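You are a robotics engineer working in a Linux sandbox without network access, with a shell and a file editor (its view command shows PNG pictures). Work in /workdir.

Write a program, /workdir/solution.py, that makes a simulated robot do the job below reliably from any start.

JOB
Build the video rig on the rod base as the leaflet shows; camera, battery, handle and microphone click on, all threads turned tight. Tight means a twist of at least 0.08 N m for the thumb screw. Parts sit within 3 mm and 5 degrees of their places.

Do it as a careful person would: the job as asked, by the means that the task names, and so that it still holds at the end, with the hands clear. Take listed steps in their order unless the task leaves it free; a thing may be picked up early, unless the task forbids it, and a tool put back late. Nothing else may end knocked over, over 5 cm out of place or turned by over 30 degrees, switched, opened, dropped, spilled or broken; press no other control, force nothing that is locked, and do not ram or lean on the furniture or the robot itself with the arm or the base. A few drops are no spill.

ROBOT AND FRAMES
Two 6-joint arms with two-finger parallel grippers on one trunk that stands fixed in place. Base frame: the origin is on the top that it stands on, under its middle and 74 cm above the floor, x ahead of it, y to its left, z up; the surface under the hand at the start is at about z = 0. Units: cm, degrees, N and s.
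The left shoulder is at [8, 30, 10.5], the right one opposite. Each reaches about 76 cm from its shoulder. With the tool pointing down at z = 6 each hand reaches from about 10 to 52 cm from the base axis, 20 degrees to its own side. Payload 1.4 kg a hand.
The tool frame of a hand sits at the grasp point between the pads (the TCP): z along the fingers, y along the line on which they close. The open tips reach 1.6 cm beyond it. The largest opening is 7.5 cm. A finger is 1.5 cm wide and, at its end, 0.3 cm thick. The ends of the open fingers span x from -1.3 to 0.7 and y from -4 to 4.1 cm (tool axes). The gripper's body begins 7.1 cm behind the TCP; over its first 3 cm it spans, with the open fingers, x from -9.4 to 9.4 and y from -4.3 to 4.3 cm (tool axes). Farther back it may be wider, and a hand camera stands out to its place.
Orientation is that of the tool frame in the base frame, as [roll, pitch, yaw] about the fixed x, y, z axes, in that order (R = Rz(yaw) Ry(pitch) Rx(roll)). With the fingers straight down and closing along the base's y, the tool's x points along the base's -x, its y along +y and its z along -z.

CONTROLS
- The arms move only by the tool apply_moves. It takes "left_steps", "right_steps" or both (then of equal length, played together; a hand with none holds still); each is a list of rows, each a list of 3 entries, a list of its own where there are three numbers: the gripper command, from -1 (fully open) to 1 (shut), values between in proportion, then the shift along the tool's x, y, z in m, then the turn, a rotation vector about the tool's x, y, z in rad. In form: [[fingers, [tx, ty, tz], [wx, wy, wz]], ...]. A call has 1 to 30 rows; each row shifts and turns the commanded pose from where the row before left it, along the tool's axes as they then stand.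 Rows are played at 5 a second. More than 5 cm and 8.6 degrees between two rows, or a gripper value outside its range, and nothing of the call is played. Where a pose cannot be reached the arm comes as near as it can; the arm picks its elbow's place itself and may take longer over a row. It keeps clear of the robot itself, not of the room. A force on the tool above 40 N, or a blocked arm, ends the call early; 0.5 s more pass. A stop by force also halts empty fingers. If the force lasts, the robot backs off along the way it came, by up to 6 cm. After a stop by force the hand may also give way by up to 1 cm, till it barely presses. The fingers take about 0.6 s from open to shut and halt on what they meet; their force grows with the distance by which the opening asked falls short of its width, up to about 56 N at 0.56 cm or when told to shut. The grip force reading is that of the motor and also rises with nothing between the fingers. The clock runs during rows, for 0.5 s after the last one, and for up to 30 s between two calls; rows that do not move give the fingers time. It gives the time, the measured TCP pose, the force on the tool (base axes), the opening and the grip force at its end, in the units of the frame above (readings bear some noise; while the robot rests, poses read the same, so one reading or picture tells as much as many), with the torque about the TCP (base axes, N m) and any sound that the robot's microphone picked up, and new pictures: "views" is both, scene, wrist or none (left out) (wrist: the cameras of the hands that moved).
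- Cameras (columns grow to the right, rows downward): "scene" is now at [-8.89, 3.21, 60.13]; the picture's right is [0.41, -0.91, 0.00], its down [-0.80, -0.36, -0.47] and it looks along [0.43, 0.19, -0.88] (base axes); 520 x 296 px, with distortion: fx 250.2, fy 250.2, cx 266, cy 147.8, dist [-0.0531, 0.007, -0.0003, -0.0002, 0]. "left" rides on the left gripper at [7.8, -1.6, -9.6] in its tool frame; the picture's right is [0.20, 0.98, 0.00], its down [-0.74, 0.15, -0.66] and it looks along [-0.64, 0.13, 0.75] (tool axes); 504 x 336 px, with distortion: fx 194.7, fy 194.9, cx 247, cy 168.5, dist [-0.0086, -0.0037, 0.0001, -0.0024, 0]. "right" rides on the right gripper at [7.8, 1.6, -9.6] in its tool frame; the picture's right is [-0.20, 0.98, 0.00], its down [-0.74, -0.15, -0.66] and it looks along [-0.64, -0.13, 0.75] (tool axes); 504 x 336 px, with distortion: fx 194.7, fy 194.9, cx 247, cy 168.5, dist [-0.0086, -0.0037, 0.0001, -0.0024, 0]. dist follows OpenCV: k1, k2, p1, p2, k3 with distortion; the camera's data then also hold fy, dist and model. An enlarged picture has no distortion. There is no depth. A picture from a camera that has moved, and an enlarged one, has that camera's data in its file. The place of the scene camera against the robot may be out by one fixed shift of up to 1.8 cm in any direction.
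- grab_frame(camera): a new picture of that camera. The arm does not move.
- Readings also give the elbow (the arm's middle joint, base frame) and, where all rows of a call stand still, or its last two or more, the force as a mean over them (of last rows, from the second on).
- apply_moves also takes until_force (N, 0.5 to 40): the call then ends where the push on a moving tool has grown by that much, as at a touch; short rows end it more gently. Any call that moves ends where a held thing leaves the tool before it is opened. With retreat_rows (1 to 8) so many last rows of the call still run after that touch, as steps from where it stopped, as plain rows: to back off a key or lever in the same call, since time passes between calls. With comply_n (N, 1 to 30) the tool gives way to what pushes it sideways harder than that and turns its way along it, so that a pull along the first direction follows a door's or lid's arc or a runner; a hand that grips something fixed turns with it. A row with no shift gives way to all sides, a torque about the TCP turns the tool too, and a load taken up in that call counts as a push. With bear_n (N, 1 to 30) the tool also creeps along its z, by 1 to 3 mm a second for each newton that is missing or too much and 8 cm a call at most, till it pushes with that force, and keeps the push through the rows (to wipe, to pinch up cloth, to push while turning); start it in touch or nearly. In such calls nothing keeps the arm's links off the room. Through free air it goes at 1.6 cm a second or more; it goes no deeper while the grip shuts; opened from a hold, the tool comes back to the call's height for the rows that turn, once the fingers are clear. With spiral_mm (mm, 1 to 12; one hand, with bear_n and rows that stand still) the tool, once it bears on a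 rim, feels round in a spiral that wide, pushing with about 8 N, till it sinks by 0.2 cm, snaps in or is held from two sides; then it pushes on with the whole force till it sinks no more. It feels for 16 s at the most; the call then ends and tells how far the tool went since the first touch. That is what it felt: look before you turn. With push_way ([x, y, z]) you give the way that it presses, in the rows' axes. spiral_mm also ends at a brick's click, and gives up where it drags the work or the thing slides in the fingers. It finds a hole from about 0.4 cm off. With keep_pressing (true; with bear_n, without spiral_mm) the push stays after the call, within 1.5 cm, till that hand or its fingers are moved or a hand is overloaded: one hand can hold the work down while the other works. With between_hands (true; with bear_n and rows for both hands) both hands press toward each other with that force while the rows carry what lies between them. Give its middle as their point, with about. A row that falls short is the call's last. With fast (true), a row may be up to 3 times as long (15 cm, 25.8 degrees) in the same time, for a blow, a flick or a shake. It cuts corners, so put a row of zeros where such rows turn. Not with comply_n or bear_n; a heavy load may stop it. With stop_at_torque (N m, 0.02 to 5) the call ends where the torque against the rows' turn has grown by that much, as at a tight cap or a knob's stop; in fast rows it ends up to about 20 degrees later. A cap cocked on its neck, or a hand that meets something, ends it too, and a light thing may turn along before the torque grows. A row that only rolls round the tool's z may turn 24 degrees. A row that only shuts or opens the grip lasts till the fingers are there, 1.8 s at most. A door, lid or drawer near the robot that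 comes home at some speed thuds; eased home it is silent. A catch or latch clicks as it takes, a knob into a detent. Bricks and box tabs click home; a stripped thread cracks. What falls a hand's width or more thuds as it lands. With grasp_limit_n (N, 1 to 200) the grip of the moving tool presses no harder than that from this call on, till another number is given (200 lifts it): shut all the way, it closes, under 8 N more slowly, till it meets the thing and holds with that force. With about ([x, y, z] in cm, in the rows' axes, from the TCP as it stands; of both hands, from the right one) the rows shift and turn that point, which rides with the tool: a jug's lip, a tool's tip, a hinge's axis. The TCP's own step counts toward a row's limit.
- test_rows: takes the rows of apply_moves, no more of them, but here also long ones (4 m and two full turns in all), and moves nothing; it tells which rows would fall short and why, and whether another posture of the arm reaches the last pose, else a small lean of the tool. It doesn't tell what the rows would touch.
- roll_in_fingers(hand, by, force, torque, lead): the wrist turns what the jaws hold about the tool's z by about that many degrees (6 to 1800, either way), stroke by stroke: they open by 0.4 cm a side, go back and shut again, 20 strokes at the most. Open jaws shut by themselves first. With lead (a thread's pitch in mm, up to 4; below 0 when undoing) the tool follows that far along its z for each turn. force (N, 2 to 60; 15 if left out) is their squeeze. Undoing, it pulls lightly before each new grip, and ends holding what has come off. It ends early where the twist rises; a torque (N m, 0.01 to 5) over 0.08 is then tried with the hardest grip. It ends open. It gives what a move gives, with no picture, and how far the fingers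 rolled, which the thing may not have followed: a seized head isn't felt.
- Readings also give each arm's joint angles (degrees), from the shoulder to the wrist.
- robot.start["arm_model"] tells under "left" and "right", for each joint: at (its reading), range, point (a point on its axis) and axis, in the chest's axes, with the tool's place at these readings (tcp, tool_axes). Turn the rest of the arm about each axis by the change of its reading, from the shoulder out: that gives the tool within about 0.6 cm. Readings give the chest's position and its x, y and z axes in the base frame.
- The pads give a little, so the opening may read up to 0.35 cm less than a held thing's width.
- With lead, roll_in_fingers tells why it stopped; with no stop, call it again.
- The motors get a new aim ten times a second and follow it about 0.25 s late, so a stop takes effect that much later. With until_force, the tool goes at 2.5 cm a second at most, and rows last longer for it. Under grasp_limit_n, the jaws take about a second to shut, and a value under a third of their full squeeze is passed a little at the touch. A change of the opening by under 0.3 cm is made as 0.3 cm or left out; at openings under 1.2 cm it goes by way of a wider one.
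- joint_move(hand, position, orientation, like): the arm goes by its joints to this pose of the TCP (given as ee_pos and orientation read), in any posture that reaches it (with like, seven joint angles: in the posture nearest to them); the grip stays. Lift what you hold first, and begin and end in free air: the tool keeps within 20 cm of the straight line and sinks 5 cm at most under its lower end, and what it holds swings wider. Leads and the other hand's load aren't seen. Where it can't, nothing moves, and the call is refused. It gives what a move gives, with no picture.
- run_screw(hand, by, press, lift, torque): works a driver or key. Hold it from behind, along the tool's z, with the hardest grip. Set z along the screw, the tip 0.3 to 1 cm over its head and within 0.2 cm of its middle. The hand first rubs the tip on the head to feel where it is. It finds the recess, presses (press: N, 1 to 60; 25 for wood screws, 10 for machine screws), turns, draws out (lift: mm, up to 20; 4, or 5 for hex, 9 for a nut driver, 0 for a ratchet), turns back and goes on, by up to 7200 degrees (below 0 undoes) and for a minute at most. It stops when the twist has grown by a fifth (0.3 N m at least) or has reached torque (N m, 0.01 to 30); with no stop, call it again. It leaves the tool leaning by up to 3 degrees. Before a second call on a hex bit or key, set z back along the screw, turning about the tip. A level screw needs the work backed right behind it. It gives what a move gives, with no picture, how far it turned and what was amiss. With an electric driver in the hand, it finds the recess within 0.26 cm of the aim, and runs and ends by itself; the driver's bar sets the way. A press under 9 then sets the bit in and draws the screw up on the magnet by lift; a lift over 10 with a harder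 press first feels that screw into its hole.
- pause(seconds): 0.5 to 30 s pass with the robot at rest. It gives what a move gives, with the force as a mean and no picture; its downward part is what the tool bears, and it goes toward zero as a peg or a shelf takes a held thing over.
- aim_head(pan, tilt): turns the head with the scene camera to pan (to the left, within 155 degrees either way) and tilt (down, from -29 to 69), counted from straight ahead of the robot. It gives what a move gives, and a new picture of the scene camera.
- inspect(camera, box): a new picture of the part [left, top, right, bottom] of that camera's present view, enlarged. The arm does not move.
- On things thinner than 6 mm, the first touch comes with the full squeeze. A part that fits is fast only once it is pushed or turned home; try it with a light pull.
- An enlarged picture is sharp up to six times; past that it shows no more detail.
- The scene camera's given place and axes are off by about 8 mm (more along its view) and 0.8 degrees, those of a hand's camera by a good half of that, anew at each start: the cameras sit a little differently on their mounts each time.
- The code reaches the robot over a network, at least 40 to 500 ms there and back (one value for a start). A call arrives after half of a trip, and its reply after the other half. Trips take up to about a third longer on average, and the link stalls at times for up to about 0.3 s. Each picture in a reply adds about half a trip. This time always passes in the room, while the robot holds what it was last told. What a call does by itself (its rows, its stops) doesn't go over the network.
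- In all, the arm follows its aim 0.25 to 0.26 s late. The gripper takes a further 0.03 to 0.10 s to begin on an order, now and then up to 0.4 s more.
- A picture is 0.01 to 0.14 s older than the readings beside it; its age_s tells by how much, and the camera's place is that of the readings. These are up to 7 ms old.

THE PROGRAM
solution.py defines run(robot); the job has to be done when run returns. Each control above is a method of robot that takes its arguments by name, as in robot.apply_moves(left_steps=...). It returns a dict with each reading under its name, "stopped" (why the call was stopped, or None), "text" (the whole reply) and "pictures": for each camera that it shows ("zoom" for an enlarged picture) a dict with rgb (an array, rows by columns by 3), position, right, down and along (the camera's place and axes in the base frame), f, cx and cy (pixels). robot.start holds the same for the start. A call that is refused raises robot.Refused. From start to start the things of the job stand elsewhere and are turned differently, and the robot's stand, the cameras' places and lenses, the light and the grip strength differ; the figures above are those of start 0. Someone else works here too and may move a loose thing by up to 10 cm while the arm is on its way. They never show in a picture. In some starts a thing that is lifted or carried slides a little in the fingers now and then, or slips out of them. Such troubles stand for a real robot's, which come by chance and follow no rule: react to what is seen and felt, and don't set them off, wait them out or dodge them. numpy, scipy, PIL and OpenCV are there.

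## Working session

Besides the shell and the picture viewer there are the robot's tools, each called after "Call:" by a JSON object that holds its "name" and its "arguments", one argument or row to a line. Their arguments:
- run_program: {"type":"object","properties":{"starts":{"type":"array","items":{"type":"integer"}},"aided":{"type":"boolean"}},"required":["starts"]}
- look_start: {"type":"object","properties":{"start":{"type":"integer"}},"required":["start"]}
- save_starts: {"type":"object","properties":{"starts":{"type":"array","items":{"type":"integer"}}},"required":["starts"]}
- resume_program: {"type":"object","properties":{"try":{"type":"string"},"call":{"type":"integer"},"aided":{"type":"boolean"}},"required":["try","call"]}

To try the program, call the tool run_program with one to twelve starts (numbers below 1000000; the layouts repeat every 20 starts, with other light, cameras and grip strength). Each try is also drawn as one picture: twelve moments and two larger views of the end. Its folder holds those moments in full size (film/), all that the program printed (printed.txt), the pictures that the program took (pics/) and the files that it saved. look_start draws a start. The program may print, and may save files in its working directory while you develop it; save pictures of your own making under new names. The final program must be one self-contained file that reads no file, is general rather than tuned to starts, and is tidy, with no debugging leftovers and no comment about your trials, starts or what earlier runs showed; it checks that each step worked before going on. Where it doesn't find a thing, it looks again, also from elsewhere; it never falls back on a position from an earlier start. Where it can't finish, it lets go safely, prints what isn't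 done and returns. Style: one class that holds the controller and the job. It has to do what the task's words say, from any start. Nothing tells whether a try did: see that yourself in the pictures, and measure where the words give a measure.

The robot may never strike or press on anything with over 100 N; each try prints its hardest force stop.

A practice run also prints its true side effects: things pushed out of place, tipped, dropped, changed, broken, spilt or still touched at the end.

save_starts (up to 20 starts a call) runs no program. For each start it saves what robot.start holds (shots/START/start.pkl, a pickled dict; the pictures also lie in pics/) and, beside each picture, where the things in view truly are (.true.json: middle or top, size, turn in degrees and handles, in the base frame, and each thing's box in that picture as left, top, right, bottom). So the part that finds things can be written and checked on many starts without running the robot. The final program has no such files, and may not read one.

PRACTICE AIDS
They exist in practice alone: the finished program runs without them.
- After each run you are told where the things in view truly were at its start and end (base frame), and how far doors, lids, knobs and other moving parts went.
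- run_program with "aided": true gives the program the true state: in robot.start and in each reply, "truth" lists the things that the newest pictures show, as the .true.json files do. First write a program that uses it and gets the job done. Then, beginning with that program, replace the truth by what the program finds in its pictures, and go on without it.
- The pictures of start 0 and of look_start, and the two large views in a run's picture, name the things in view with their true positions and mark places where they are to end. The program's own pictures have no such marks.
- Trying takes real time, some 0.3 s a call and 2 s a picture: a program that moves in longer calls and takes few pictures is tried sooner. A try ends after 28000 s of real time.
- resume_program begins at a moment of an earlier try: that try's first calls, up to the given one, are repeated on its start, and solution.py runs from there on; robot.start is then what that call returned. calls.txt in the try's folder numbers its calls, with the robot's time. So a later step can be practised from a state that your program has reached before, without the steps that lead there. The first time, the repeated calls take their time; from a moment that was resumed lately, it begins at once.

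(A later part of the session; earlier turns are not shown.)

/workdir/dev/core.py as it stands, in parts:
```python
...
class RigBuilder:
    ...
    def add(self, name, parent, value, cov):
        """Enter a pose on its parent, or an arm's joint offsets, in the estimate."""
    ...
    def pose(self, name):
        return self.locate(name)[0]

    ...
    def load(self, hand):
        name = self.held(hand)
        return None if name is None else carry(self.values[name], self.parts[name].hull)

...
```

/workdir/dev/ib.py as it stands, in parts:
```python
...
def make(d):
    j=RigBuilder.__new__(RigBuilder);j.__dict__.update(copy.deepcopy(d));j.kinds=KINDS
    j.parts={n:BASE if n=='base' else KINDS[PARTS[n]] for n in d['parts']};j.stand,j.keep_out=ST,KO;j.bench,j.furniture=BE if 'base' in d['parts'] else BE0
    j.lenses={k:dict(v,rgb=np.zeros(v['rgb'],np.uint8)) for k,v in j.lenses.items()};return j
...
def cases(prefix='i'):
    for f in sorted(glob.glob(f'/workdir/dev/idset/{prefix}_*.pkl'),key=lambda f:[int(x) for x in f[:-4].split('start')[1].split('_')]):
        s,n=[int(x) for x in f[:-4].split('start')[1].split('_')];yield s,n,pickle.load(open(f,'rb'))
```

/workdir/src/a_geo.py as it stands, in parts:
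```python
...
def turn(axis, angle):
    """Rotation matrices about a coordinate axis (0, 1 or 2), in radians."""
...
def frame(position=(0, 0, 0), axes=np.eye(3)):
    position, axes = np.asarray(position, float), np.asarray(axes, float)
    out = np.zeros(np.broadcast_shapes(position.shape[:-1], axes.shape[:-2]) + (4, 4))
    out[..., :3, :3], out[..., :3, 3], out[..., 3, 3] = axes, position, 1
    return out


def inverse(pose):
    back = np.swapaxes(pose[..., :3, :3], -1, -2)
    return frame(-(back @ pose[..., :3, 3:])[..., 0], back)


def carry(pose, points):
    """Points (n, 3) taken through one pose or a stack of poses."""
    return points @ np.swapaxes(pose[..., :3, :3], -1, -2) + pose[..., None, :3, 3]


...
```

```bash
cd /workdir; cat src/h_job.py; cat dev/hooks.py; cat dev/x5.py
```

```text
    # ------------------------------------------------------------ the job

    def prepare(self):
        """Clear the view, find everything and learn the arms' errors."""
        for hand in HANDS:
            now = self.joints(hand)
            self.glide(hand, [now, raised(now), raised(parked(hand)), parked(hand)])
        self.find_bench()
        self.search(self.tiles(), self.missing())
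        self.headroom = 7.0 * bool(self.missing())
        for hand in HANDS:
            self.calibrate(hand)
        self.margin, self.headroom = 1.5, 0.0
        self.free_base()
        self.look_around()

    def look_around(self):
        """Look from above with the hands' cameras for the parts that are still missing."""
        spots = np.array([(14, 2), (14, 26), (14, -22), (-3, -22), (-3, 28), (8, 44), (8, -36), (-12, 2), (2, 12), (2, -10)])
        for name in set(self.missing()) & set(self.last_seen):
            spots = spots[np.argsort(np.linalg.norm(spots - self.last_seen[name][:2], axis=1))]
        for x, y in spots + self.rng.uniform(-2, 2, spots.shape):
            hand = "left" if y > self.values["stand"][1, 3] else "right"
            if not self.missing() or any(map(self.held, HANDS)):
                break
            self.park(other_hand(hand))
            self.headroom = 10.0
            try:
                seen = self.peer(hand, np.array([x, y, 1.0]), 30, [])
            finally:
                self.headroom = 0.0
            if seen:
                view = self.take(hand)
                self.observe_bench([view])
                self.search([view], self.missing())

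    def survey(self):
        """Check that the loose parts still lie where they were, and find those that do not."""
        self.park(*HANDS)
        views = self.tiles()
        self.observe_bench(views, [(0.4, 3), (3, 12)])
        for name in self.loose():
            if self.shows("scene", name) > 0.5 and not any(self.match(view, name, 0.8) for view in views):
                self.doubt(name, 0.1, 1.0)
                if not self.regard(name, "scene", least=0.75):
                    self.forget(name)
        self.search(views, self.missing())
        if self.last_seen:
            self.look_around()
            self.last_seen = {}

    def bring(self, name, goals, moves=None):
        """Take a part to one of its goals, planning anew after each grasp."""
        for count in range(12):
            moves = moves if moves and not count else self.plan(name, goals)
            if not moves:
                raise RuntimeError(f"no way to move the {name}")
            self.doing = name, moves[0]
            if self.parents[name] != moves[0].hand:
                self.pick(name, moves[0])
            elif moves[0].to is None:
                self.doing = name, moves[1]
                self.hand_over(name, moves[1])
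            elif self.put(name, moves[0]) and moves[0].to.final:
                return
        raise RuntimeError(f"the {name} took too many grasps")

    def set_aside(self, name):
        self.bring(name, self.free_places(name, final=True))

    def goal(self, step):
        kind, carrier, at, way = STEPS[step]
        return make_place(frame(at), unit(way), np.linalg.norm(way), self.pose(carrier), final=True, carrier=carrier,
                          step=step, steepness=-0.999 if kind == "screw" else 0.5)

    def fetch(self, step):
        """Bring the handiest part for a step to its place, after clearing what is in its way."""
        def spares():
            return [name for name in self.parts if PARTS.get(name) == STEPS[step][0] and name not in self.entered]
        for name in filter(None, map(self.held, HANDS)):
            if name not in spares() or self.in_the_way(name, self.goal(step)):
                self.set_aside(name)
        if not spares():
            self.park(*HANDS)
            self.look_around()
        for attempt in range(7):
            names = [name for name in spares() if self.parents[name] in HANDS] or spares()
            if not names:
                raise RuntimeError(f"the {step} was not found")
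            goal = self.goal(step)
            plans = {name: self.plan(name, [goal]) for name in names}
            name = min(names, key=lambda name: plans[name][0].total if plans[name] else np.inf)
            blockers = self.in_the_way(name, goal)
            if plans[name] and not blockers:
                return self.bring(name, [goal], plans[name])
            if self.parents[name] in HANDS:
                self.set_aside(name)
            elif attempt == 0 and not blockers:
                self.verify(name)
            else:
                near = self.neighbours(name, goal)
                blockers = blockers or [other for other in near if self.plan(name, [goal], [other])][:1]
                other = next((other for other in blockers + near if self.plan(other, self.free_places(other, final=True))), None)
                if other is None:
                    break
                self.set_aside(other)
        raise RuntimeError(f"no way to bring the {step} to its place")

    def verify(self, name):
        """Make sure where a part lies, or give it up as lost."""
        self.doubt(name, 0.2, 3)
        if not self.confirm(name):
            self.forget(name)
        elif name not in self.entered:
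            self.ground(name)
        elif self.gap(name, self.entered[name].to) > self.entered[name].to.depth + 0.2:
            del self.entered[name]

    def error(self, name):
        """How far a part is from its place, as a share of what is allowed."""
        axis, pose, goal = self.parts[name].axis, self.pose(name), self.short_of(self.entered[name].to, 0)
        angle = apart(pose, goal)[1] if axis is None else np.degrees(np.linalg.norm((pose - goal)[:3, axis]))
        return max(np.linalg.norm(self.middle(name) - self.middle(name, goal)) / 0.3, angle / 5)

    def adjust(self, name):
        """Take hold of a part that is in its opening again, till it sits where it should."""
        move, allowance = self.entered[name], 0.0
        for _ in range(4):
            if self.parents[name] not in HANDS:
                if self.error(name) < 0.7 and (PARTS[name] != "screw" or name in self.tight):
                    return
                self.doing = name, move
                self.seize(name, move)
            self.finish(name, move.to, allowance)
            self.leave(name, move)
            allowance = np.clip(allowance - 0.7 * self.gap(name, move.to), -0.5, 0.5)
        if self.error(name) > 1:
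            raise RuntimeError(f"the {name} does not sit in its place")

    def click_on(self, name):
        """Press a part that stands on its seat till it has snapped in."""
        move, tried = self.entered[name], []
        if self.parents[name] in HANDS:
            self.finish(name, move.to)
            self.leave(name, move)
        while not self.clicked(name):
            if len(tried) == 3 and self.gap(name, move.to) < 0.08 and self.error(name) < 0.7:
                self.snaps = list(PRESS_POINTS).index(name) + 1
            elif len(tried) == 3 or self.error(name) > 2:
                del self.entered[name]
                raise RuntimeError(f"the {name} did not click on")
            else:
                self.click(name, tried)

    def fit(self, step):
        """Do one step of the leaflet, or what is left of it."""
        def begun():
            return next((name for name, move in self.entered.items() if move.to.step == step), None)
        if begun() is None:
            self.survey()
            self.fetch(step)
        name = begun()
        if name in PRESS_POINTS:
            self.click_on(name)
        else:
            self.adjust(name)
        self.placed[step], self.doing = name, (None, None)

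    def blame(self, name, move):
        """Make the grasp that was in use, and those like it, dearer for later plans."""
        distance, angle = apart(self.parts[name].spins[:, None] @ move.grasp, self.parts[name].grasps)
        self.mishaps[name] = self.mishaps.get(name, 0) + 1.2 * np.any((distance < 1.5) & (angle < 17), 0)
        if self.parents[name] == other_hand(move.hand):
            self.fumbles.append(name)

    def check_hold(self, hand, move):
        """Grip again; a part that is gone may have dropped into its place, or else is lost."""
        name = self.held(hand)
        self.set_fingers(hand, 0, grasp_limit_n=200)
        if self.opening(hand) > EMPTY:
            self.doubt(name, 0.3, 5)
            self.review(name, hand)
        elif move.to and move.to.step and apart(self.pose(name), self.short_of(move.to, 0))[0] < move.to.depth + 2:
            self.entered[name] = move
            self.release(name, move.to)
        else:
            self.forget(name)

    def recover(self, start_over):
        """After a mishap, stop pushing, get clear, and see where the part in question is."""
        name, move = self.doing
        if name in self.parts:
            self.blame(name, move)
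        for hand in filter(self.held, HANDS):
            self.check_hold(hand, move)
        self.relax(*HANDS)
        for hand in filter(self.idle, HANDS):
            self.set_fingers(hand, min(self.opening(hand) + 1.0, WIDEST))
            with contextlib.suppress(RuntimeError):
                self.withdraw(hand)
        if name in self.parts and self.parents[name] not in HANDS:
            self.verify(name)
        elif name in self.parts and start_over and (name not in self.entered or move.to.depth > 2):
            if self.entered.pop(name, None):
                self.shake(move.hand, self.line(move.hand, shifted(self.pose(move.hand), move.to.way), 0.4), 1.4, 5)
            self.set_aside(name)

    def persist(self, action, *arguments):
        """Try something a few times, recovering in between; tells whether it worked."""
        for attempt in range(9):
            try:
                if attempt:
                    self.recover(attempt % 2 == 0)
                action(*arguments)
                return True
            except (RuntimeError, self.robot.Refused) as trouble:
                print(f"Trouble: {trouble}.")
        return False

    def look_over(self):
        """See the parts that are only slid on once more, and take up the steps of those that have shifted again."""
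        self.park(*HANDS)
        for name in ("hood", "green filter", "orange filter"):
            if name in self.parts:
                self.verify(name)
            if name not in self.entered or self.error(name) > 0.8:
                self.placed.pop(name, None)

    def stand_down(self):
        """Set down what the hands hold and take them clear."""
        for name in filter(None, map(self.held, HANDS)):
            if name in self.entered:
                self.leave(name, self.entered[name])
            else:
                self.set_aside(name)
        self.park(*HANDS)

    def steps_left(self):
        return [step for step in STEPS if step not in self.placed]

    def build(self):
        going = self.persist(self.prepare)
        for last in (False, False, True):
            going = going and self.steps_left() and all(self.persist(self.fit, step) for step in self.steps_left())
            if going and not last:
                self.persist(self.look_over)
        self.persist(self.stand_down)
        print("Not done: " + ", ".join(self.steps_left()) + "." if self.steps_left() else "The rig is built.")


def run(robot):
    RigBuilder(robot).build()
import pickle, os, time, sys, glob
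np.set_printoptions(suppress=True, linewidth=170, precision=2)
class Tap:
    def __init__(s, robot):
        s.last = robot.start; s.r, s.n, s.log, s.start, s.Refused, s.truth, s.pics = robot, 0, [], robot.start, robot.Refused, {}, 0
        s.keep(robot.start)
    def keep(s, r):
        for t in r.get('truth') or []:
            if 'centre' in t: s.truth.setdefault(t['name'], []).append(t)
    def __getattr__(s, name):
        def call(**k):
            r = getattr(s.r, name)(**k); s.n += 1; s.pics += len(r.get('pictures') or {})
            s.log.append((s.n, name, k, {a: b for a, b in r.items() if a not in ('pictures',)}))
            s.keep(r); s.last = r
            return r
        return call
def overlay(view, items, label, size=420):
    im = np.uint8(255 * (view.image.clip(0, 255) / 255) ** .7)
    im = cv2.resize(im, None, fx=2, fy=2, interpolation=cv2.INTER_CUBIC)[..., ::-1].copy()
    for px, f in items:
        for p, k in zip(px, f):
            cv2.circle(im, tuple(np.int32(((p + .5) * 2 - .5) * 8)), 10, (255, 255, 0) if k < 0 else (0, 255, 0) if k > .5 else (255, 0, 255), -1, cv2.LINE_AA, 3)
    cv2.putText(im, label[:70], (4, 22), 0, .7, (255, 0, 0), 2, cv2.LINE_AA)
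    return im
class Dev(RigBuilder):
    verbose = 1
    def __init__(s, robot, resume=None):
        tap = Tap(robot); os.makedirs('ov', exist_ok=True); os.makedirs('ck', exist_ok=True)
        s.out = open('log.txt', 'w', buffering=1); s.t0 = time.time()
        if resume:
            d = pickle.load(open(resume, 'rb')); tap.n = d.pop('n'); s.__dict__.update(d); s.robot = tap
            s.lenses = {k: dict(v, rgb=np.zeros(v['rgb'], np.uint8)) if isinstance(v['rgb'], tuple) else v for k, v in s.lenses.items()}
            s.kinds = kinds_of_parts(); s.parts = {n: s.kinds[PARTS[n]] for n in s.parts if n != 'base'}
            s.stand, s.keep_out = stand_shape(), keep_out_shape(); s.free_base(); s.troubles = 0
            s.building_room = shape([box(both(7), (-12, 27), (0, 20), "white")], 5)
        else: RigBuilder.__init__(s, tap)
    def log(s, *a): print(f"[{s.robot.n} {s.reply['t']:.0f}s {time.time()-s.t0:.0f}r]", *a, file=s.out)
    def checkpoint(s, tag):
        d = {k: v for k, v in s.__dict__.items() if k not in ('robot', 'kinds', 'bench', 'stand', 'keep_out', 'furniture', 'building_room', 'out', 't0', 'quiet', 'trial')}
        d['parts'] = list(s.parts); d['n'] = s.robot.n
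        d['lenses'] = {k: dict(v, rgb=np.shape(v['rgb'])) for k, v in s.lenses.items()}; d['reply'] = dict(s.reply, pictures={})
        pickle.dump(d, open(f'ck/{s.robot.n}.pkl', 'wb'))
        if tag: s.log('CHECKPOINT', tag)
    def put(s, name, move):
        s.move, s.name = move, name; s.log('PUT', name, move.hand, move.to.step, to_twist(move.to.pose)); return RigBuilder.put(s, name, move)
    def pick(s, name, move):
        s.move, s.name = move, name; s.log('PICK', name, move.hand, 'w', move.width, 'grasp', move.grasp[:3, 3], move.grasp[:3, 2]); return RigBuilder.pick(s, name, move)
    def truth(s, word):
        return [(t['centre'], t['yaw'], t['tilt']) for t in s.robot.last.get('truth') or [] if word in t['name']]
    def finish_log(s):
        s.checkpoint('end')
        pickle.dump(s.robot.log, open('calls.pkl', 'wb')); s.log('END pics', s.robot.pics)
    def take(s, *a, **k):
        v = RigBuilder.take(s, *a, **k); v.n = s.robot.n; v.items = []; v.label = f'{v.n} {v.camera}'
        if v.camera in HANDS:
            d = np.linalg.norm(v.given[:3, 3] - (s.tool_reading(v.camera) @ frame((7.8, -1.6 * SIDE[v.camera], -9.6)))[:3, 3])
            if d > .2: s.log(f'  STILL MOVING {d:.2f}')
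        return v
    trial = None
    def observe(s, view, name, *a, **k):
        if s.trial is not None:
            fit = RigBuilder.observe(s, view, name, *a, **k); s.trial.append((s.values, view, fit)); return fit
        before = s.relation(name, view.camera + ' camera')[0]
        fit = RigBuilder.observe(s, view, name, *a, **k); s.report(view, name, fit, before); return fit
    def follow(s, views, name, slips, *a, **k):
        before = [s.relation(name, v.camera + ' camera')[0] for v in views]; s.trial = []
        try: seen = RigBuilder.follow(s, views, name, slips, *a, **k)
        finally: trial, s.trial = s.trial, None
        for v, b in zip(views, before):
            s.report(v, name, next((f for vals, w, f in trial if vals is s.values and w is v), None), b, ' SLIP' * (trial[0][0] is not s.values))
        return seen
    def report(s, view, name, fit, before, note=''):
        after = s.relation(name, view.camera + ' camera')[0]; m = s.model(name)
        d = np.linalg.norm(carry(after, m.middle[None]) - carry(before, m.middle[None]))
        if not hasattr(view, 'items'): view.items = []; view.n = s.robot.n; view.label = ''
        if fit:
            s.log(f'  see {view.camera}:{name} share {fit.share:.2f} n {fit.count} surprise {fit.surprise:.1f} moved {d:.2f}cm {apart(before, after)[1]:.1f}deg' + (f' colour {fit.colour:.2f}' if name in s.parts else '') + note)
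            view.items.append((project(view, carry(after, fit.pieces.at)), fit.found))
        else:
            pc = pieces_in_view(view, m, after, s.screen(view.camera, name))
            s.log(f'  see {view.camera}:{name} FAILED n {len(pc.at)}' + note); view.items.append((pc.pixel, np.full(len(pc.at), -1)))
        view.label += f' {name}' + ('' if fit else '!')
        if name not in ('bench',) or 'base' not in s.parts: cv2.imwrite(f'ov/{view.n:04d}.jpg', overlay(view, view.items, view.label))
    def identify(s, view, name, near, reach):
        ok = RigBuilder.identify(s, view, name, near, reach)
        s.log('identify', name, np.array(near), ok, to_twist(s.pose(name)) if ok else '')
        if not ok: cv2.imwrite(f'ov/{view.n:04d}.jpg', overlay(view, [], f'{view.n} no {name}'))
        return ok
    def set_fingers(s, *a, **k):
        if s.margin < 2: s.checkpoint('')
        s.quiet = True
        try: RigBuilder.set_fingers(s, *a, **k)
        finally: s.quiet = False
    quiet = False
    def push(s, hand, posture, forces):
        RigBuilder.push(s, hand, posture, forces); s.log('  push', forces[-1], s.reply[hand + '_contact_force'], s.pose(hand)[:3, 3], np.degrees(s.lag(hand)))
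    def play(s, orders, **o):
        if s.margin < 2 and not s.quiet: s.checkpoint('')
        try: return RigBuilder.play(s, orders, **o)
        finally:
            r = s.reply; extra = s.extra()
            for hand, (rows, aim) in orders.items():
                if s.verbose > 1 or o or extra or not np.any([row[1] for row in rows]): s.log('  play', hand, len(rows), {k: np.round(v, 2).tolist() for k, v in o.items()}, 'lag', np.degrees(s.lag(hand)), 'F', r[hand + '_contact_force'], 'w', r[hand + '_grip_width'], extra)
    def assume_lag(s, hand, lags):
        d = np.degrees(lags - s.lag(hand)); RigBuilder.assume_lag(s, hand, lags)
        if np.abs(d).max() > 1: s.log('  resync', hand, s.held(hand), d)
    def leave(s, name, move):
        try: RigBuilder.leave(s, name, move)
        finally: s.log('LEFT', name, to_twist(s.pose(name)), 'off', np.array(apart(s.pose(name), s.short_of(move.to, 0))), s.truth(name.rstrip(' 12').split()[-1 if 'filter' not in name else 0]))
    def fit(s, step):
        s.checkpoint('STEP ' + step); RigBuilder.fit(s, step); name = s.placed[step]
        s.log('DONE', step, name, f'error {s.error(name):.2f}', s.truth(name.rstrip(' 12').split()[-1 if 'filter' not in name else 0]))
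    def persist(s, action, *arguments):
        def wrapped(*a):
            try: action(*a)
            except (RuntimeError, s.robot.Refused) as e:
                import traceback; s.log('TROUBLE', e, [f.name for f in traceback.extract_tb(e.__traceback__)][1:]); s.checkpoint('trouble'); s.troubles = getattr(s, 'troubles', 0) + 1
                if s.troubles > s.patience: raise SystemError('patience')
                raise
        return RigBuilder.persist(s, wrapped, *arguments)
    patience = 99
    def recover(s, over):
        s.log('RECOVER', over)
        try: RigBuilder.recover(s, over)
        except (RuntimeError, s.robot.Refused) as e: s.log('TROUBLE IN RECOVER', e); raise
    def forget(s, name): s.log('FORGET', name); RigBuilder.forget(s, name)
    def extra(s): return [l for l in s.reply['text'].split('\n') if not l.startswith(('t:', 'left_', 'right_', 'chest', 'head', 'left joints', 'right joints', 'stops so far'))]
    def advance(s, name, place, gap, *a, **k):
        g = RigBuilder.advance(s, name, place, gap, *a, **k); h = s.parents[name]; t = s.short_of(place, g) @ inverse(s.values[name]); e = s.pose(h) @ inverse(t)
        s.log(f'  advance to {gap:.2f} got {g:.2f} lag', np.degrees(s.lag(h)), 'F', s.reply[h + '_contact_force'], 'side', (s.pose(h) - t)[:3, 3], np.degrees(to_twist(e)[3:])); return g
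    def verify(s, name):
        RigBuilder.verify(s, name); s.log('VERIFY', name, name in s.parts, to_twist(s.pose(name)), f'error {s.error(name):.2f}' if name in s.entered else '', s.truth(name.rstrip(' 12').split()[-1 if 'filter' not in name else 0]))
    def look_across(s, name, place):
        s.log('ACROSS', name); RigBuilder.look_across(s, name, place)
    def settle(s, hand, tool, tolerance, points=np.zeros((1, 3)), *a):
        n = s.robot.n; RigBuilder.settle(s, hand, tool, tolerance, points, *a); e = carry(s.pose(hand), points) - carry(tool, points)
        s.log(f'  settle in {s.robot.n-n}', e.mean(0), f'{np.linalg.norm(e, axis=1).max():.2f}')
    def route(s, hand, goal):
        t = time.time(); p = RigBuilder.route(s, hand, goal); s.log(f'  route {hand} {len(p)} nodes {time.time()-t:.1f}s to', np.degrees(goal).round()); return p
    def plan(s, name, *a, **k):
        t = time.time(); p = RigBuilder.plan(s, name, *a, **k)
        s.log(f'PLAN {name} {time.time()-t:.1f}s', show_plan(s, name, p)); return p
def show_plan(j, name, p):
    if not p: return 'FAIL'
    lean = lambda T: int(np.degrees(np.arccos(-T[2, 2])))
    return f'{lean(j.pose(name) @ p[0].grasp)}>' + ' '.join(m.hand[0] + ('H' if m.to is None else ('' if m.to.final else 'S' if m.to.depth else 'T') + str(lean(m.to.pose @ m.turn @ m.grasp))) for m in p) + f':{p[0].total-REGRASP*len(p):.1f}'
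def run(robot):
    import io, traceback
    j=Dev(robot);j.patience=14
    try:
        with contextlib.redirect_stdout(j.out): j.build()
    except BaseException: j.log('CRASH', traceback.format_exc()[-900:])
    finally: j.finish_log()
    print('left', j.steps_left()[:1], 'troubles', getattr(j, 'troubles', 0))
```

```bash
cd /workdir/dev; cat t45.py; cat ib.py | head -60; cat t39.py; ls idset | head -30; ls idset | wc -l; ls ../shots | head -30; python3 - <<'EOF'
import json,glob
f=sorted(glob.glob('/workdir/shots/0/pics/*.true.json'))
print(f)
for t in json.load(open(f[-1])) if isinstance(json.load(open(f[-1])),list) else json.load(open(f[-1])).values(): print(t)
EOF
```

```text
from ib import *
ims=[];seen=set()
for s,n,(st,vs,names) in cases('s'):
    if s in seen: continue
    seen.add(s);j=make(st);eye=j.pose('scene camera');out=0
    ys,xs=np.meshgrid(np.arange(40,-30,-.1),np.arange(33,21,-.1))
    pts=np.stack([xs,ys,0*xs],-1);im=np.zeros(xs.shape+(3,),np.float32)
    for v in map(view,vs):
        px=project(v,carry(inverse(eye),pts.reshape(-1,3))).reshape(xs.shape+(2,)).astype(np.float32)
        ok=in_picture(v,px,1);im[ok]=cv2.remap(v.image,px,None,cv2.INTER_LINEAR)[ok]
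    im=im[...,::-1].astype(np.uint8).copy()
    for x in (25,27): im[int((33-x)*10),::4]=(255,0,0)
    for y in range(-20,40,10): im[::4,int((40-y)*10)]=(255,0,0)
    cv2.putText(im,str(s),(3,110),0,.7,(0,0,255),2);ims.append(im)
cv2.imwrite('/tmp/o.png',np.vstack([np.hstack(ims[k:k+2]) for k in range(0,12,2)]))
"identify benchmark"
import pickle,glob,json,sys,copy,core
from core import *
np.set_printoptions(suppress=True,linewidth=170,precision=2)
KINDS=kinds_of_parts();ST,KO=stand_shape(),keep_out_shape();BE=bench_shapes(holder_solids());BE0=bench_shapes(base_solids()+holder_solids())
BASE=SimpleNamespace(model=shape(base_solids()),axis=None,faintest=.3)
def make(d):
    j=RigBuilder.__new__(RigBuilder);j.__dict__.update(copy.deepcopy(d));j.kinds=KINDS
    j.parts={n:BASE if n=='base' else KINDS[PARTS[n]] for n in d['parts']};j.stand,j.keep_out=ST,KO;j.bench,j.furniture=BE if 'base' in d['parts'] else BE0
    j.lenses={k:dict(v,rgb=np.zeros(v['rgb'],np.uint8)) for k,v in j.lenses.items()};return j
def view(v): return SimpleNamespace(**dict(v,image=v['image'].astype(np.float32),edge_maps=None,colours=None))
def truth(s):
    out={}
    for f in glob.glob(f'/workdir/shots/{s}/pics/*.true.json'):
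        d=json.load(open(f))
        for t in (d if isinstance(d,list) else d['things']):
            if 'centre' in t or 'middle' in t: out[t['name']]=t
    return out
if __name__=='__main__':
    for s in (1,10): print({k:v.get('centre') for k,v in truth(s).items()})
BY={0:7,1:7,2:7,16:7,3:-8,6:-8,8:-8,9:-8,11:-8,4:2,12:2,13:2,19:2,5:12,7:-18,10:-18,18:-18,14:-28,15:-3,17:-3}
def rods(s):
    out={}
    for f in glob.glob(f'/workdir/shots/{s}/pics/*.true.json'):
        for t in json.load(open(f))['things']:
            if t['name']=='rig rod': out[tuple(t['centre'])]=np.array(t['centre'])-[25 if s==0 else 30,BY[s],0]
    return list(out.values())
def cases(prefix='i'):
    for f in sorted(glob.glob(f'/workdir/dev/idset/{prefix}_*.pkl'),key=lambda f:[int(x) for x in f[:-4].split('start')[1].split('_')]):
        s,n=[int(x) for x in f[:-4].split('start')[1].split('_')];yield s,n,pickle.load(open(f,'rb'))
from ib import *
import core
log=[]
tr=core.track
only=sys.argv[1:] 
for s,n,(st,v,name,near,reach,ok,pose) in cases():
    if only and PARTS[name] not in only: continue
    j=make(st);v=view(v);kind=KINDS[PARTS[name]]
    got=j.identify(v,name,near,reach)
    true=PARTS[name]=='rod' and min(np.linalg.norm(r-near) for r in rods(s))<3.5 or PARTS[name]!='rod' and ok
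    msg=''
    if got:
        seen=j.relation(name,v.camera+' camera')[0];fit=j.match(v,name,.3)
        whole=pieces_in_view(SimpleNamespace(f=v.f,centre=v.centre+5000,size=v.size+10000),kind.model,seen)
        d=min(np.linalg.norm(r-j.middle(name)) for r in rods(s)) if PARTS[name]=='rod' else np.linalg.norm(j.middle(name)-j.middle(name,pose)) if ok else -1
        msg=f'd {d:.2f} share {fit.share:.2f} vis {fit.pieces.span.sum()/whole.span.sum():.2f} colour {fit.colour:.2f}' if fit else 'nomatch'
    if got or true: print('OK ' if got and true else 'FP!' if got else 'FN!',s,n,name,v.camera,msg,flush=True)
i_047_start0_10.pkl
i_047_start0_11.pkl
i_047_start0_12.pkl
i_047_start0_13.pkl
i_047_start0_14.pkl
i_047_start0_15.pkl
i_047_start0_16.pkl
i_047_start0_17.pkl
i_047_start0_18.pkl
i_047_start0_19.pkl
i_047_start0_20.pkl
i_047_start0_21.pkl
i_047_start10_10.pkl
i_047_start10_11.pkl
i_047_start10_12.pkl
i_047_start10_13.pkl
i_047_start10_133.pkl
i_047_start10_134.pkl
i_047_start10_135.pkl
i_047_start10_138.pkl
i_047_start10_139.pkl
i_047_start10_14.pkl
i_047_start10_15.pkl
i_047_start10_16.pkl
i_047_start10_160.pkl
i_047_start10_161.pkl
i_047_start10_162.pkl
i_047_start10_163.pkl
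i_047_start10_167.pkl
i_047_start10_17.pkl
236
0
1
10
11
12
13
14
15
16
17
18
19
2
3
4
5
6
7
8
9
['/workdir/shots/0/pics/000_left.true.json', '/workdir/shots/0/pics/000_right.true.json', '/workdir/shots/0/pics/000_scene.true.json']
0.0
[{'name': 'rig rod', 'centre': [22.4, 24.1, 1.5], 'size': [14.0, 1.5, 1.5], 'yaw': 30.0, 'tilt': 0, 'foot_top_z': [0.8, 2.3], 'box': [232, 110, 241, 155]}, {'name': 'rig rod', 'centre': [43.2, 45.0, 1.5], 'size': [14.0, 1.5, 1.5], 'yaw': 75.0, 'tilt': 0, 'foot_top_z': [0.8, 2.3], 'box': [196, 49, 226, 71]}, {'name': 'matte box hood', 'centre': [17.1, 50.2, 6.1], 'size': [6.4, 10.8, 10.6], 'yaw': 13.0, 'tilt': 0, 'foot_top_z': [0.8, 11.4], 'box': [105, 79, 159, 123]}, {'name': 'orange filter slide', 'centre': [38.0, 27.8, 5.8], 'size': [0.6, 7.0, 9.4], 'yaw': -90.0, 'tilt': 0, 'foot_top_z': [1.1, 10.5], 'box': [242, 61, 255, 93]}, {'name': 'green filter slide', 'centre': [38.0, 22.2, 5.8], 'size': [0.6, 7.0, 9.4], 'yaw': -90.0, 'tilt': 0, 'foot_top_z': [1.1, 10.5], 'box': [261, 67, 273, 99]}, {'name': 'thumb screw', 'centre': [35.2, 31.6, 1.8], 'size': [1.9, 1.9, 2.8], 'yaw': 60.0, 'tilt': 90, 'foot_top_z': [0.7, 2.8], 'box': [230, 84, 239, 92]}, {'name': 'thumb screw', 'centre': [45.5, 19.2, 1.7], 'size': [1.9, 1.9, 2.8], 'yaw': 169.0, 'tilt': 90, 'foot_top_z': [0.6, 2.9], 'box': [280, 74, 289, 81]}, {'name': 'box camera', 'centre': [12.5, -15.3, 3.1], 'size': [15.0, 5.6, 7.8], 'yaw': 138.0, 'tilt': 90, 'foot_top_z': [0.0, 6.2], 'box': [336, 201, 410, 255]}, {'name': 'block battery', 'centre': [36.7, -24.6, 2.8], 'size': [4.0, 5.2, 7.6], 'yaw': -144.0, 'tilt': 90, 'foot_top_z': [0.8, 4.8], 'box': [408, 135, 447, 170]}, {'name': 'top handle', 'centre': [44.6, -15.3, 2.1], 'size': [9.6, 2.6, 6.0], 'yaw': -174.0, 'tilt': 91, 'foot_top_z': [0.7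, 3.4], 'box': [384, 103, 409, 134]}, {'name': 'rig microphone', 'centre': [36.7, -4.6, 2.0], 'size': [9.2, 2.7, 4.4], 'yaw': 79.0, 'tilt': 82, 'foot_top_z': [0.4, 3.7], 'box': [338, 114, 372, 136]}, {'name': 'white lead', 'centre': [37.0, -33.0, 0.3], 'corners': [[22.1, -33.0, 0.6], [22.1, -33.0, 0.6], [51.9, -33.0, 0.6], [51.9, -33.0, 0.6]], 'top_z': 0.6, 'box': [449, 129, 458, 218]}, {'name': 'green lead', 'centre': [37.0, -36.5, 0.3], 'corners': [[22.1, -36.4, 0.6], [22.1, -36.4, 0.6], [51.9, -36.4, 0.6], [51.9, -36.4, 0.6]], 'top_z': 0.6, 'box': [463, 129, 472, 224]}, {'name': 'yellow lead', 'centre': [37.0, -40.0, 0.3], 'corners': [[22.1, -40.1, 0.7], [22.1, -40.1, 0.7], [51.9, -40.1, 0.7], [51.9, -40.1, 0.7]], 'top_z': 0.7, 'box': [476, 133, 483, 229]}, {'name': 'white plug', 'centre': [54.0, -33.0, 0.6], 'size': [1.7, 1.1, 4.7], 'yaw': -90.0, 'tilt': 90, 'foot_top_z': [0.0, 1.1]}, {'name': 'green plug', 'centre': [54.3, -36.4, 0.6], 'size': [1.2, 1.2, 5.2], 'yaw': -90.0, 'tilt': 90, 'foot_top_z': [-0.1, 1.3], 'box': [467, 117, 472, 130]}]
```

```bash
cd /workdir/dev; python3 - <<'EOF'
from ib import *
ims=[];seen=set()
for s,n,(st,vs,names) in cases('s'):
    if s in seen: continue
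    seen.add(s);print(s,n,len(vs),vs[0]['image'].shape)
    if s in (0,1,7,10,11,5):
        ims.append(np.hstack([v['image'][...,::-1] for v in vs[::-1]]))
cv2.imwrite('/tmp/o.png',np.vstack(ims))
EOF
```

```text
0 9 2 (295, 520, 3)
1 9 2 (295, 520, 3)
2 9 2 (295, 520, 3)
4 9 2 (295, 520, 3)
5 9 2 (295, 520, 3)
6 9 2 (295, 520, 3)
7 9 2 (295, 520, 3)
8 9 2 (295, 520, 3)
9 9 2 (295, 520, 3)
10 9 2 (295, 520, 3)
11 9 2 (295, 520, 3)
12 9 2 (295, 520, 3)
```

View /tmp/o.png

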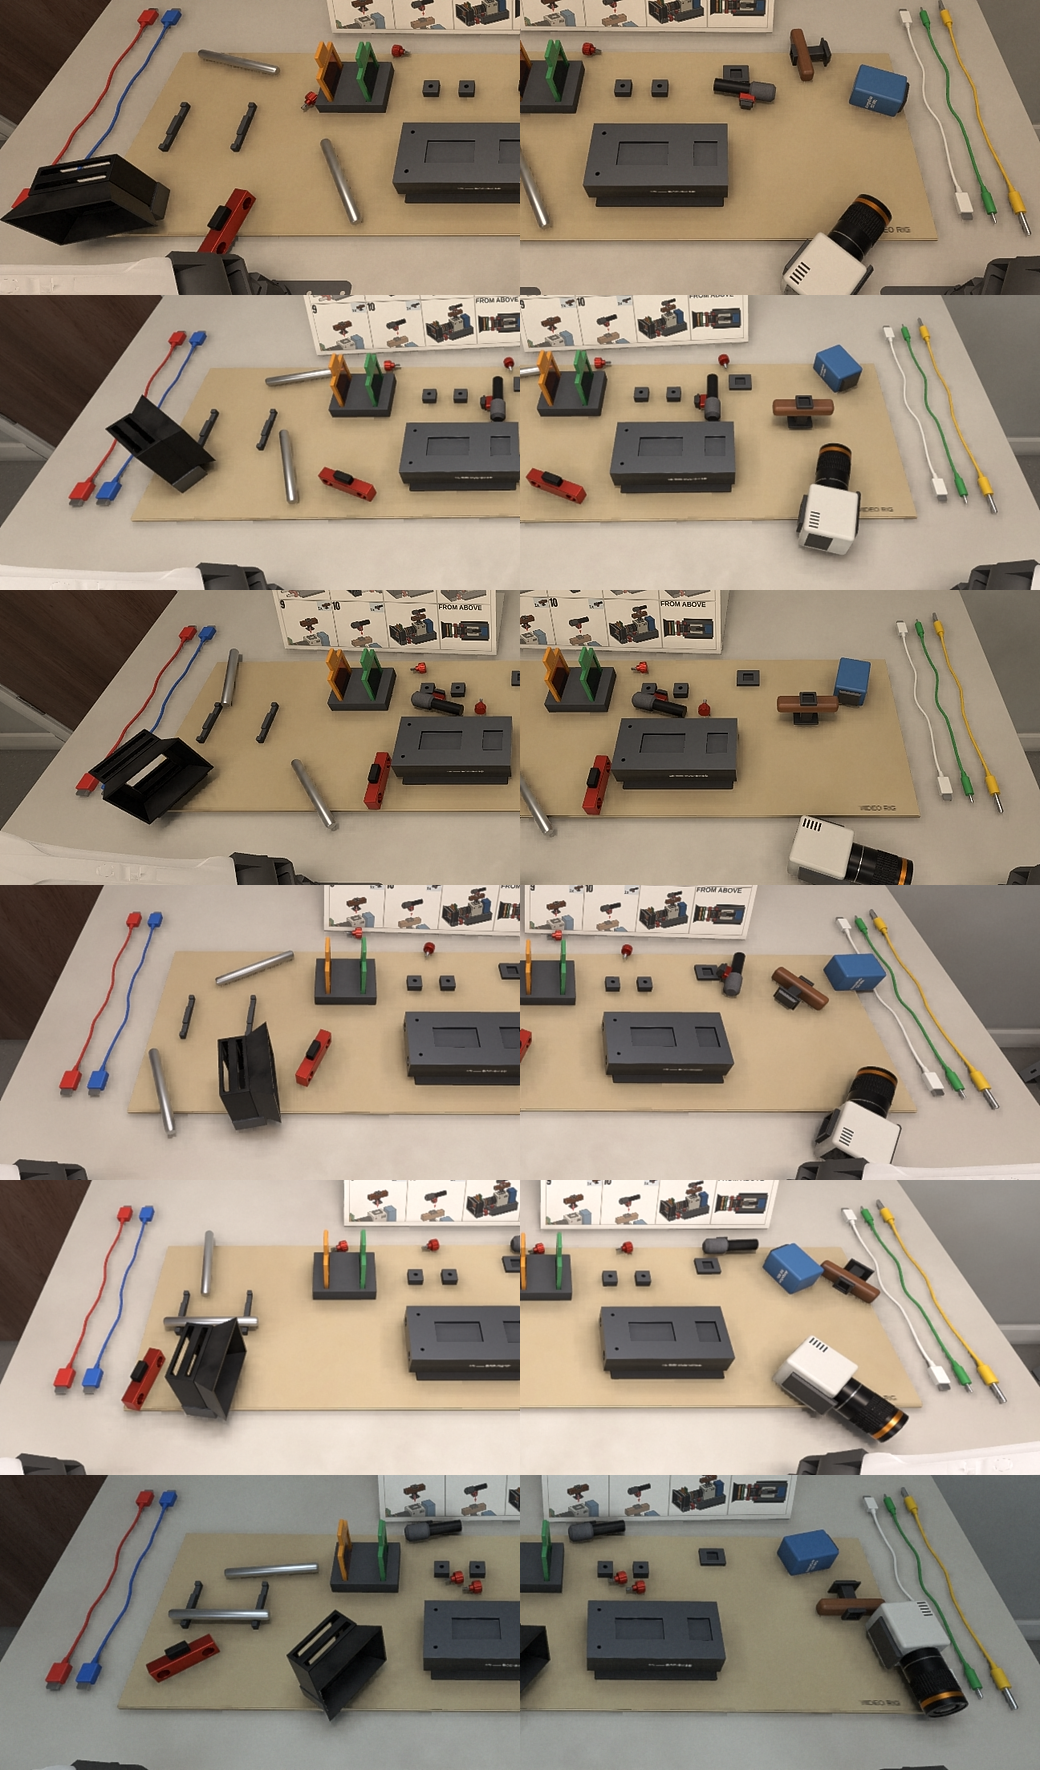

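```bash
cd /workdir/dev; ls ../runs/047_start7/pics | head -20; python3 - <<'EOF'
import cv2,glob,numpy as np
ims=[]
for s in (0,7,10,5):
    f=sorted(glob.glob(f'/workdir/runs/047_start{s}/pics/*scene.png'))
    print(f[:3])
    ims.append(cv2.resize(cv2.imread(f[1] if '000' in f[0] else f[0])[:150,130:400],None,fx=3,fy=3,interpolation=cv2.INTER_CUBIC))
cv2.imwrite('/tmp/o.png',np.vstack([np.hstack(ims[:2]),np.hstack(ims[2:])]))
EOF
```

```text
000_left.json
000_left.png
000_right.json
000_right.png
000_scene.json
000_scene.png
009_scene.json
009_scene.png
010_zoom.json
010_zoom.png
011_zoom.json
011_zoom.png
012_zoom.json
012_zoom.png
013_zoom.json
013_zoom.png
014_zoom.json
014_zoom.png
016_zoom.json
016_zoom.png
['/workdir/runs/047_start0/pics/000_scene.png', '/workdir/runs/047_start0/pics/009_scene.png']
['/workdir/runs/047_start7/pics/000_scene.png', '/workdir/runs/047_start7/pics/009_scene.png']
['/workdir/runs/047_start10/pics/000_scene.png', '/workdir/runs/047_start10/pics/009_scene.png']
['/workdir/runs/047_start5/pics/000_scene.png', '/workdir/runs/047_start5/pics/009_scene.png']
```

View /tmp/o.png

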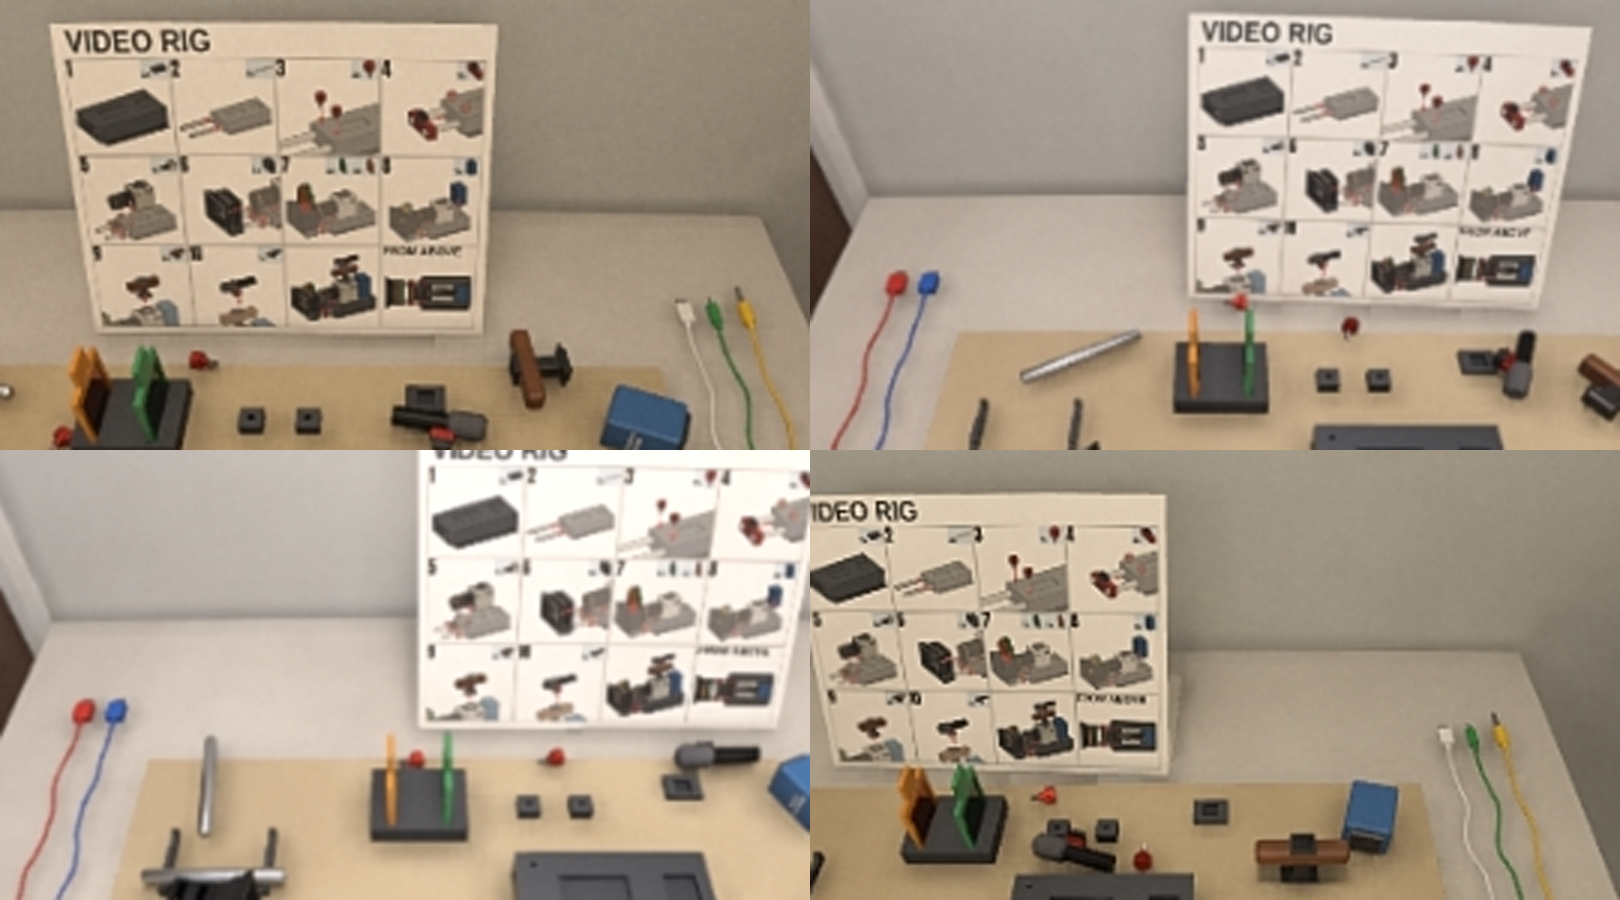

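```bash
cd /workdir/dev; cat > t46.py <<'EOF'
from ib import *
from scipy.optimize import least_squares
C={0:[(51,24),(498,24),(484,333),(95,332)],7:[(378,13),(782,28),(725,308),(379,297)]}
rays={}
for s,n,(st,vs,names) in cases('s'):
    if s in C and s not in rays:
        j=make(st);eye=j.pose('scene camera');L=json.load(open(f'/workdir/runs/047_start{s}/pics/009_scene.json'))
        px=(np.array(C[s],float)+.5)/3-.5+[130,0]
        K=np.array([[L['f'] if 'f' in L else L['fx'],0,L['cx']-.5],[0,L['fy'],L['cy']-.5],[0,0,1]])
        u=cv2.undistortPoints(px[:,None],K,np.array(L['dist']))[:,0];rays[s]=eye,u
def res(p):
    w,h,lean,z=p[:4];out=[]
    for k,(eye,u) in enumerate(rays.values()):
        x,y,yaw=p[4+3*k:7+3*k]
        pts=np.array([(0,w/2,h),(0,-w/2,h),(0,-w/2,0),(0,w/2,0)])
        q=carry(inverse(eye)@frame((x,y,z),turn(2,yaw)@turn(1,lean)),pts);out+=list(((q[:,:2]/q[:,2:]-u)*250).ravel())
    return out+[(z-Z0)*10]
for Z0 in (0,.5,1):
    r=least_squares(res,[42,32,.5,0,26,0,0,26,0,0]);print(r.x,np.degrees(r.x[2]),np.abs(r.fun).max())
EOF
python3 t46.py; ls ../runs/047_start7/pics | wc -l; python3 - <<'EOF'
import json,glob,numpy as np
# hand-camera pictures that look toward the leaflet's foot
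for s in (7,5,0,11):
    out=[]
    for f in sorted(glob.glob(f'/workdir/runs/047_start{s}/pics/*.json')):
        d=json.load(open(f))
        if 'position' in d and d['position'][2]<45 and ('left' in f or 'right' in f) and d['position'][0]>38: out.append((f.split('/')[-1],np.round(d['position']).tolist(),np.round(d['along'],1).tolist()))
    print(s,out[:12])
EOF
```

```text
[42.41 30.19  0.53 -0.   26.22  4.09  0.   26.56  0.84 -0.04] 30.233380901758498 0.624982771452412
[42.05 29.93  0.53  0.5  25.74  3.99  0.   26.03  0.99 -0.04] 30.23377662576971 0.6268183131916127
[41.7  29.68  0.53  1.   25.27  3.9   0.   25.5   1.14 -0.04] 30.234180615475882 0.6286846996892553
342
7 [('303_left.json', [41.0, 10.0, 15.0], [-0.4, -0.5, -0.8])]
5 []
0 [('527_left.json', [39.0, 48.0, 17.0], [0.1, -0.3, -0.9]), ('531_left.json', [39.0, 48.0, 16.0], [0.1, -0.3, -0.9]), ('540_left.json', [39.0, 47.0, 19.0], [0.2, -0.3, -0.9])]
11 [('325_left.json', [39.0, 5.0, 19.0], [-0.5, -0.5, -0.7]), ('329_left.json', [40.0, 5.0, 18.0], [-0.5, -0.5, -0.7])]
```

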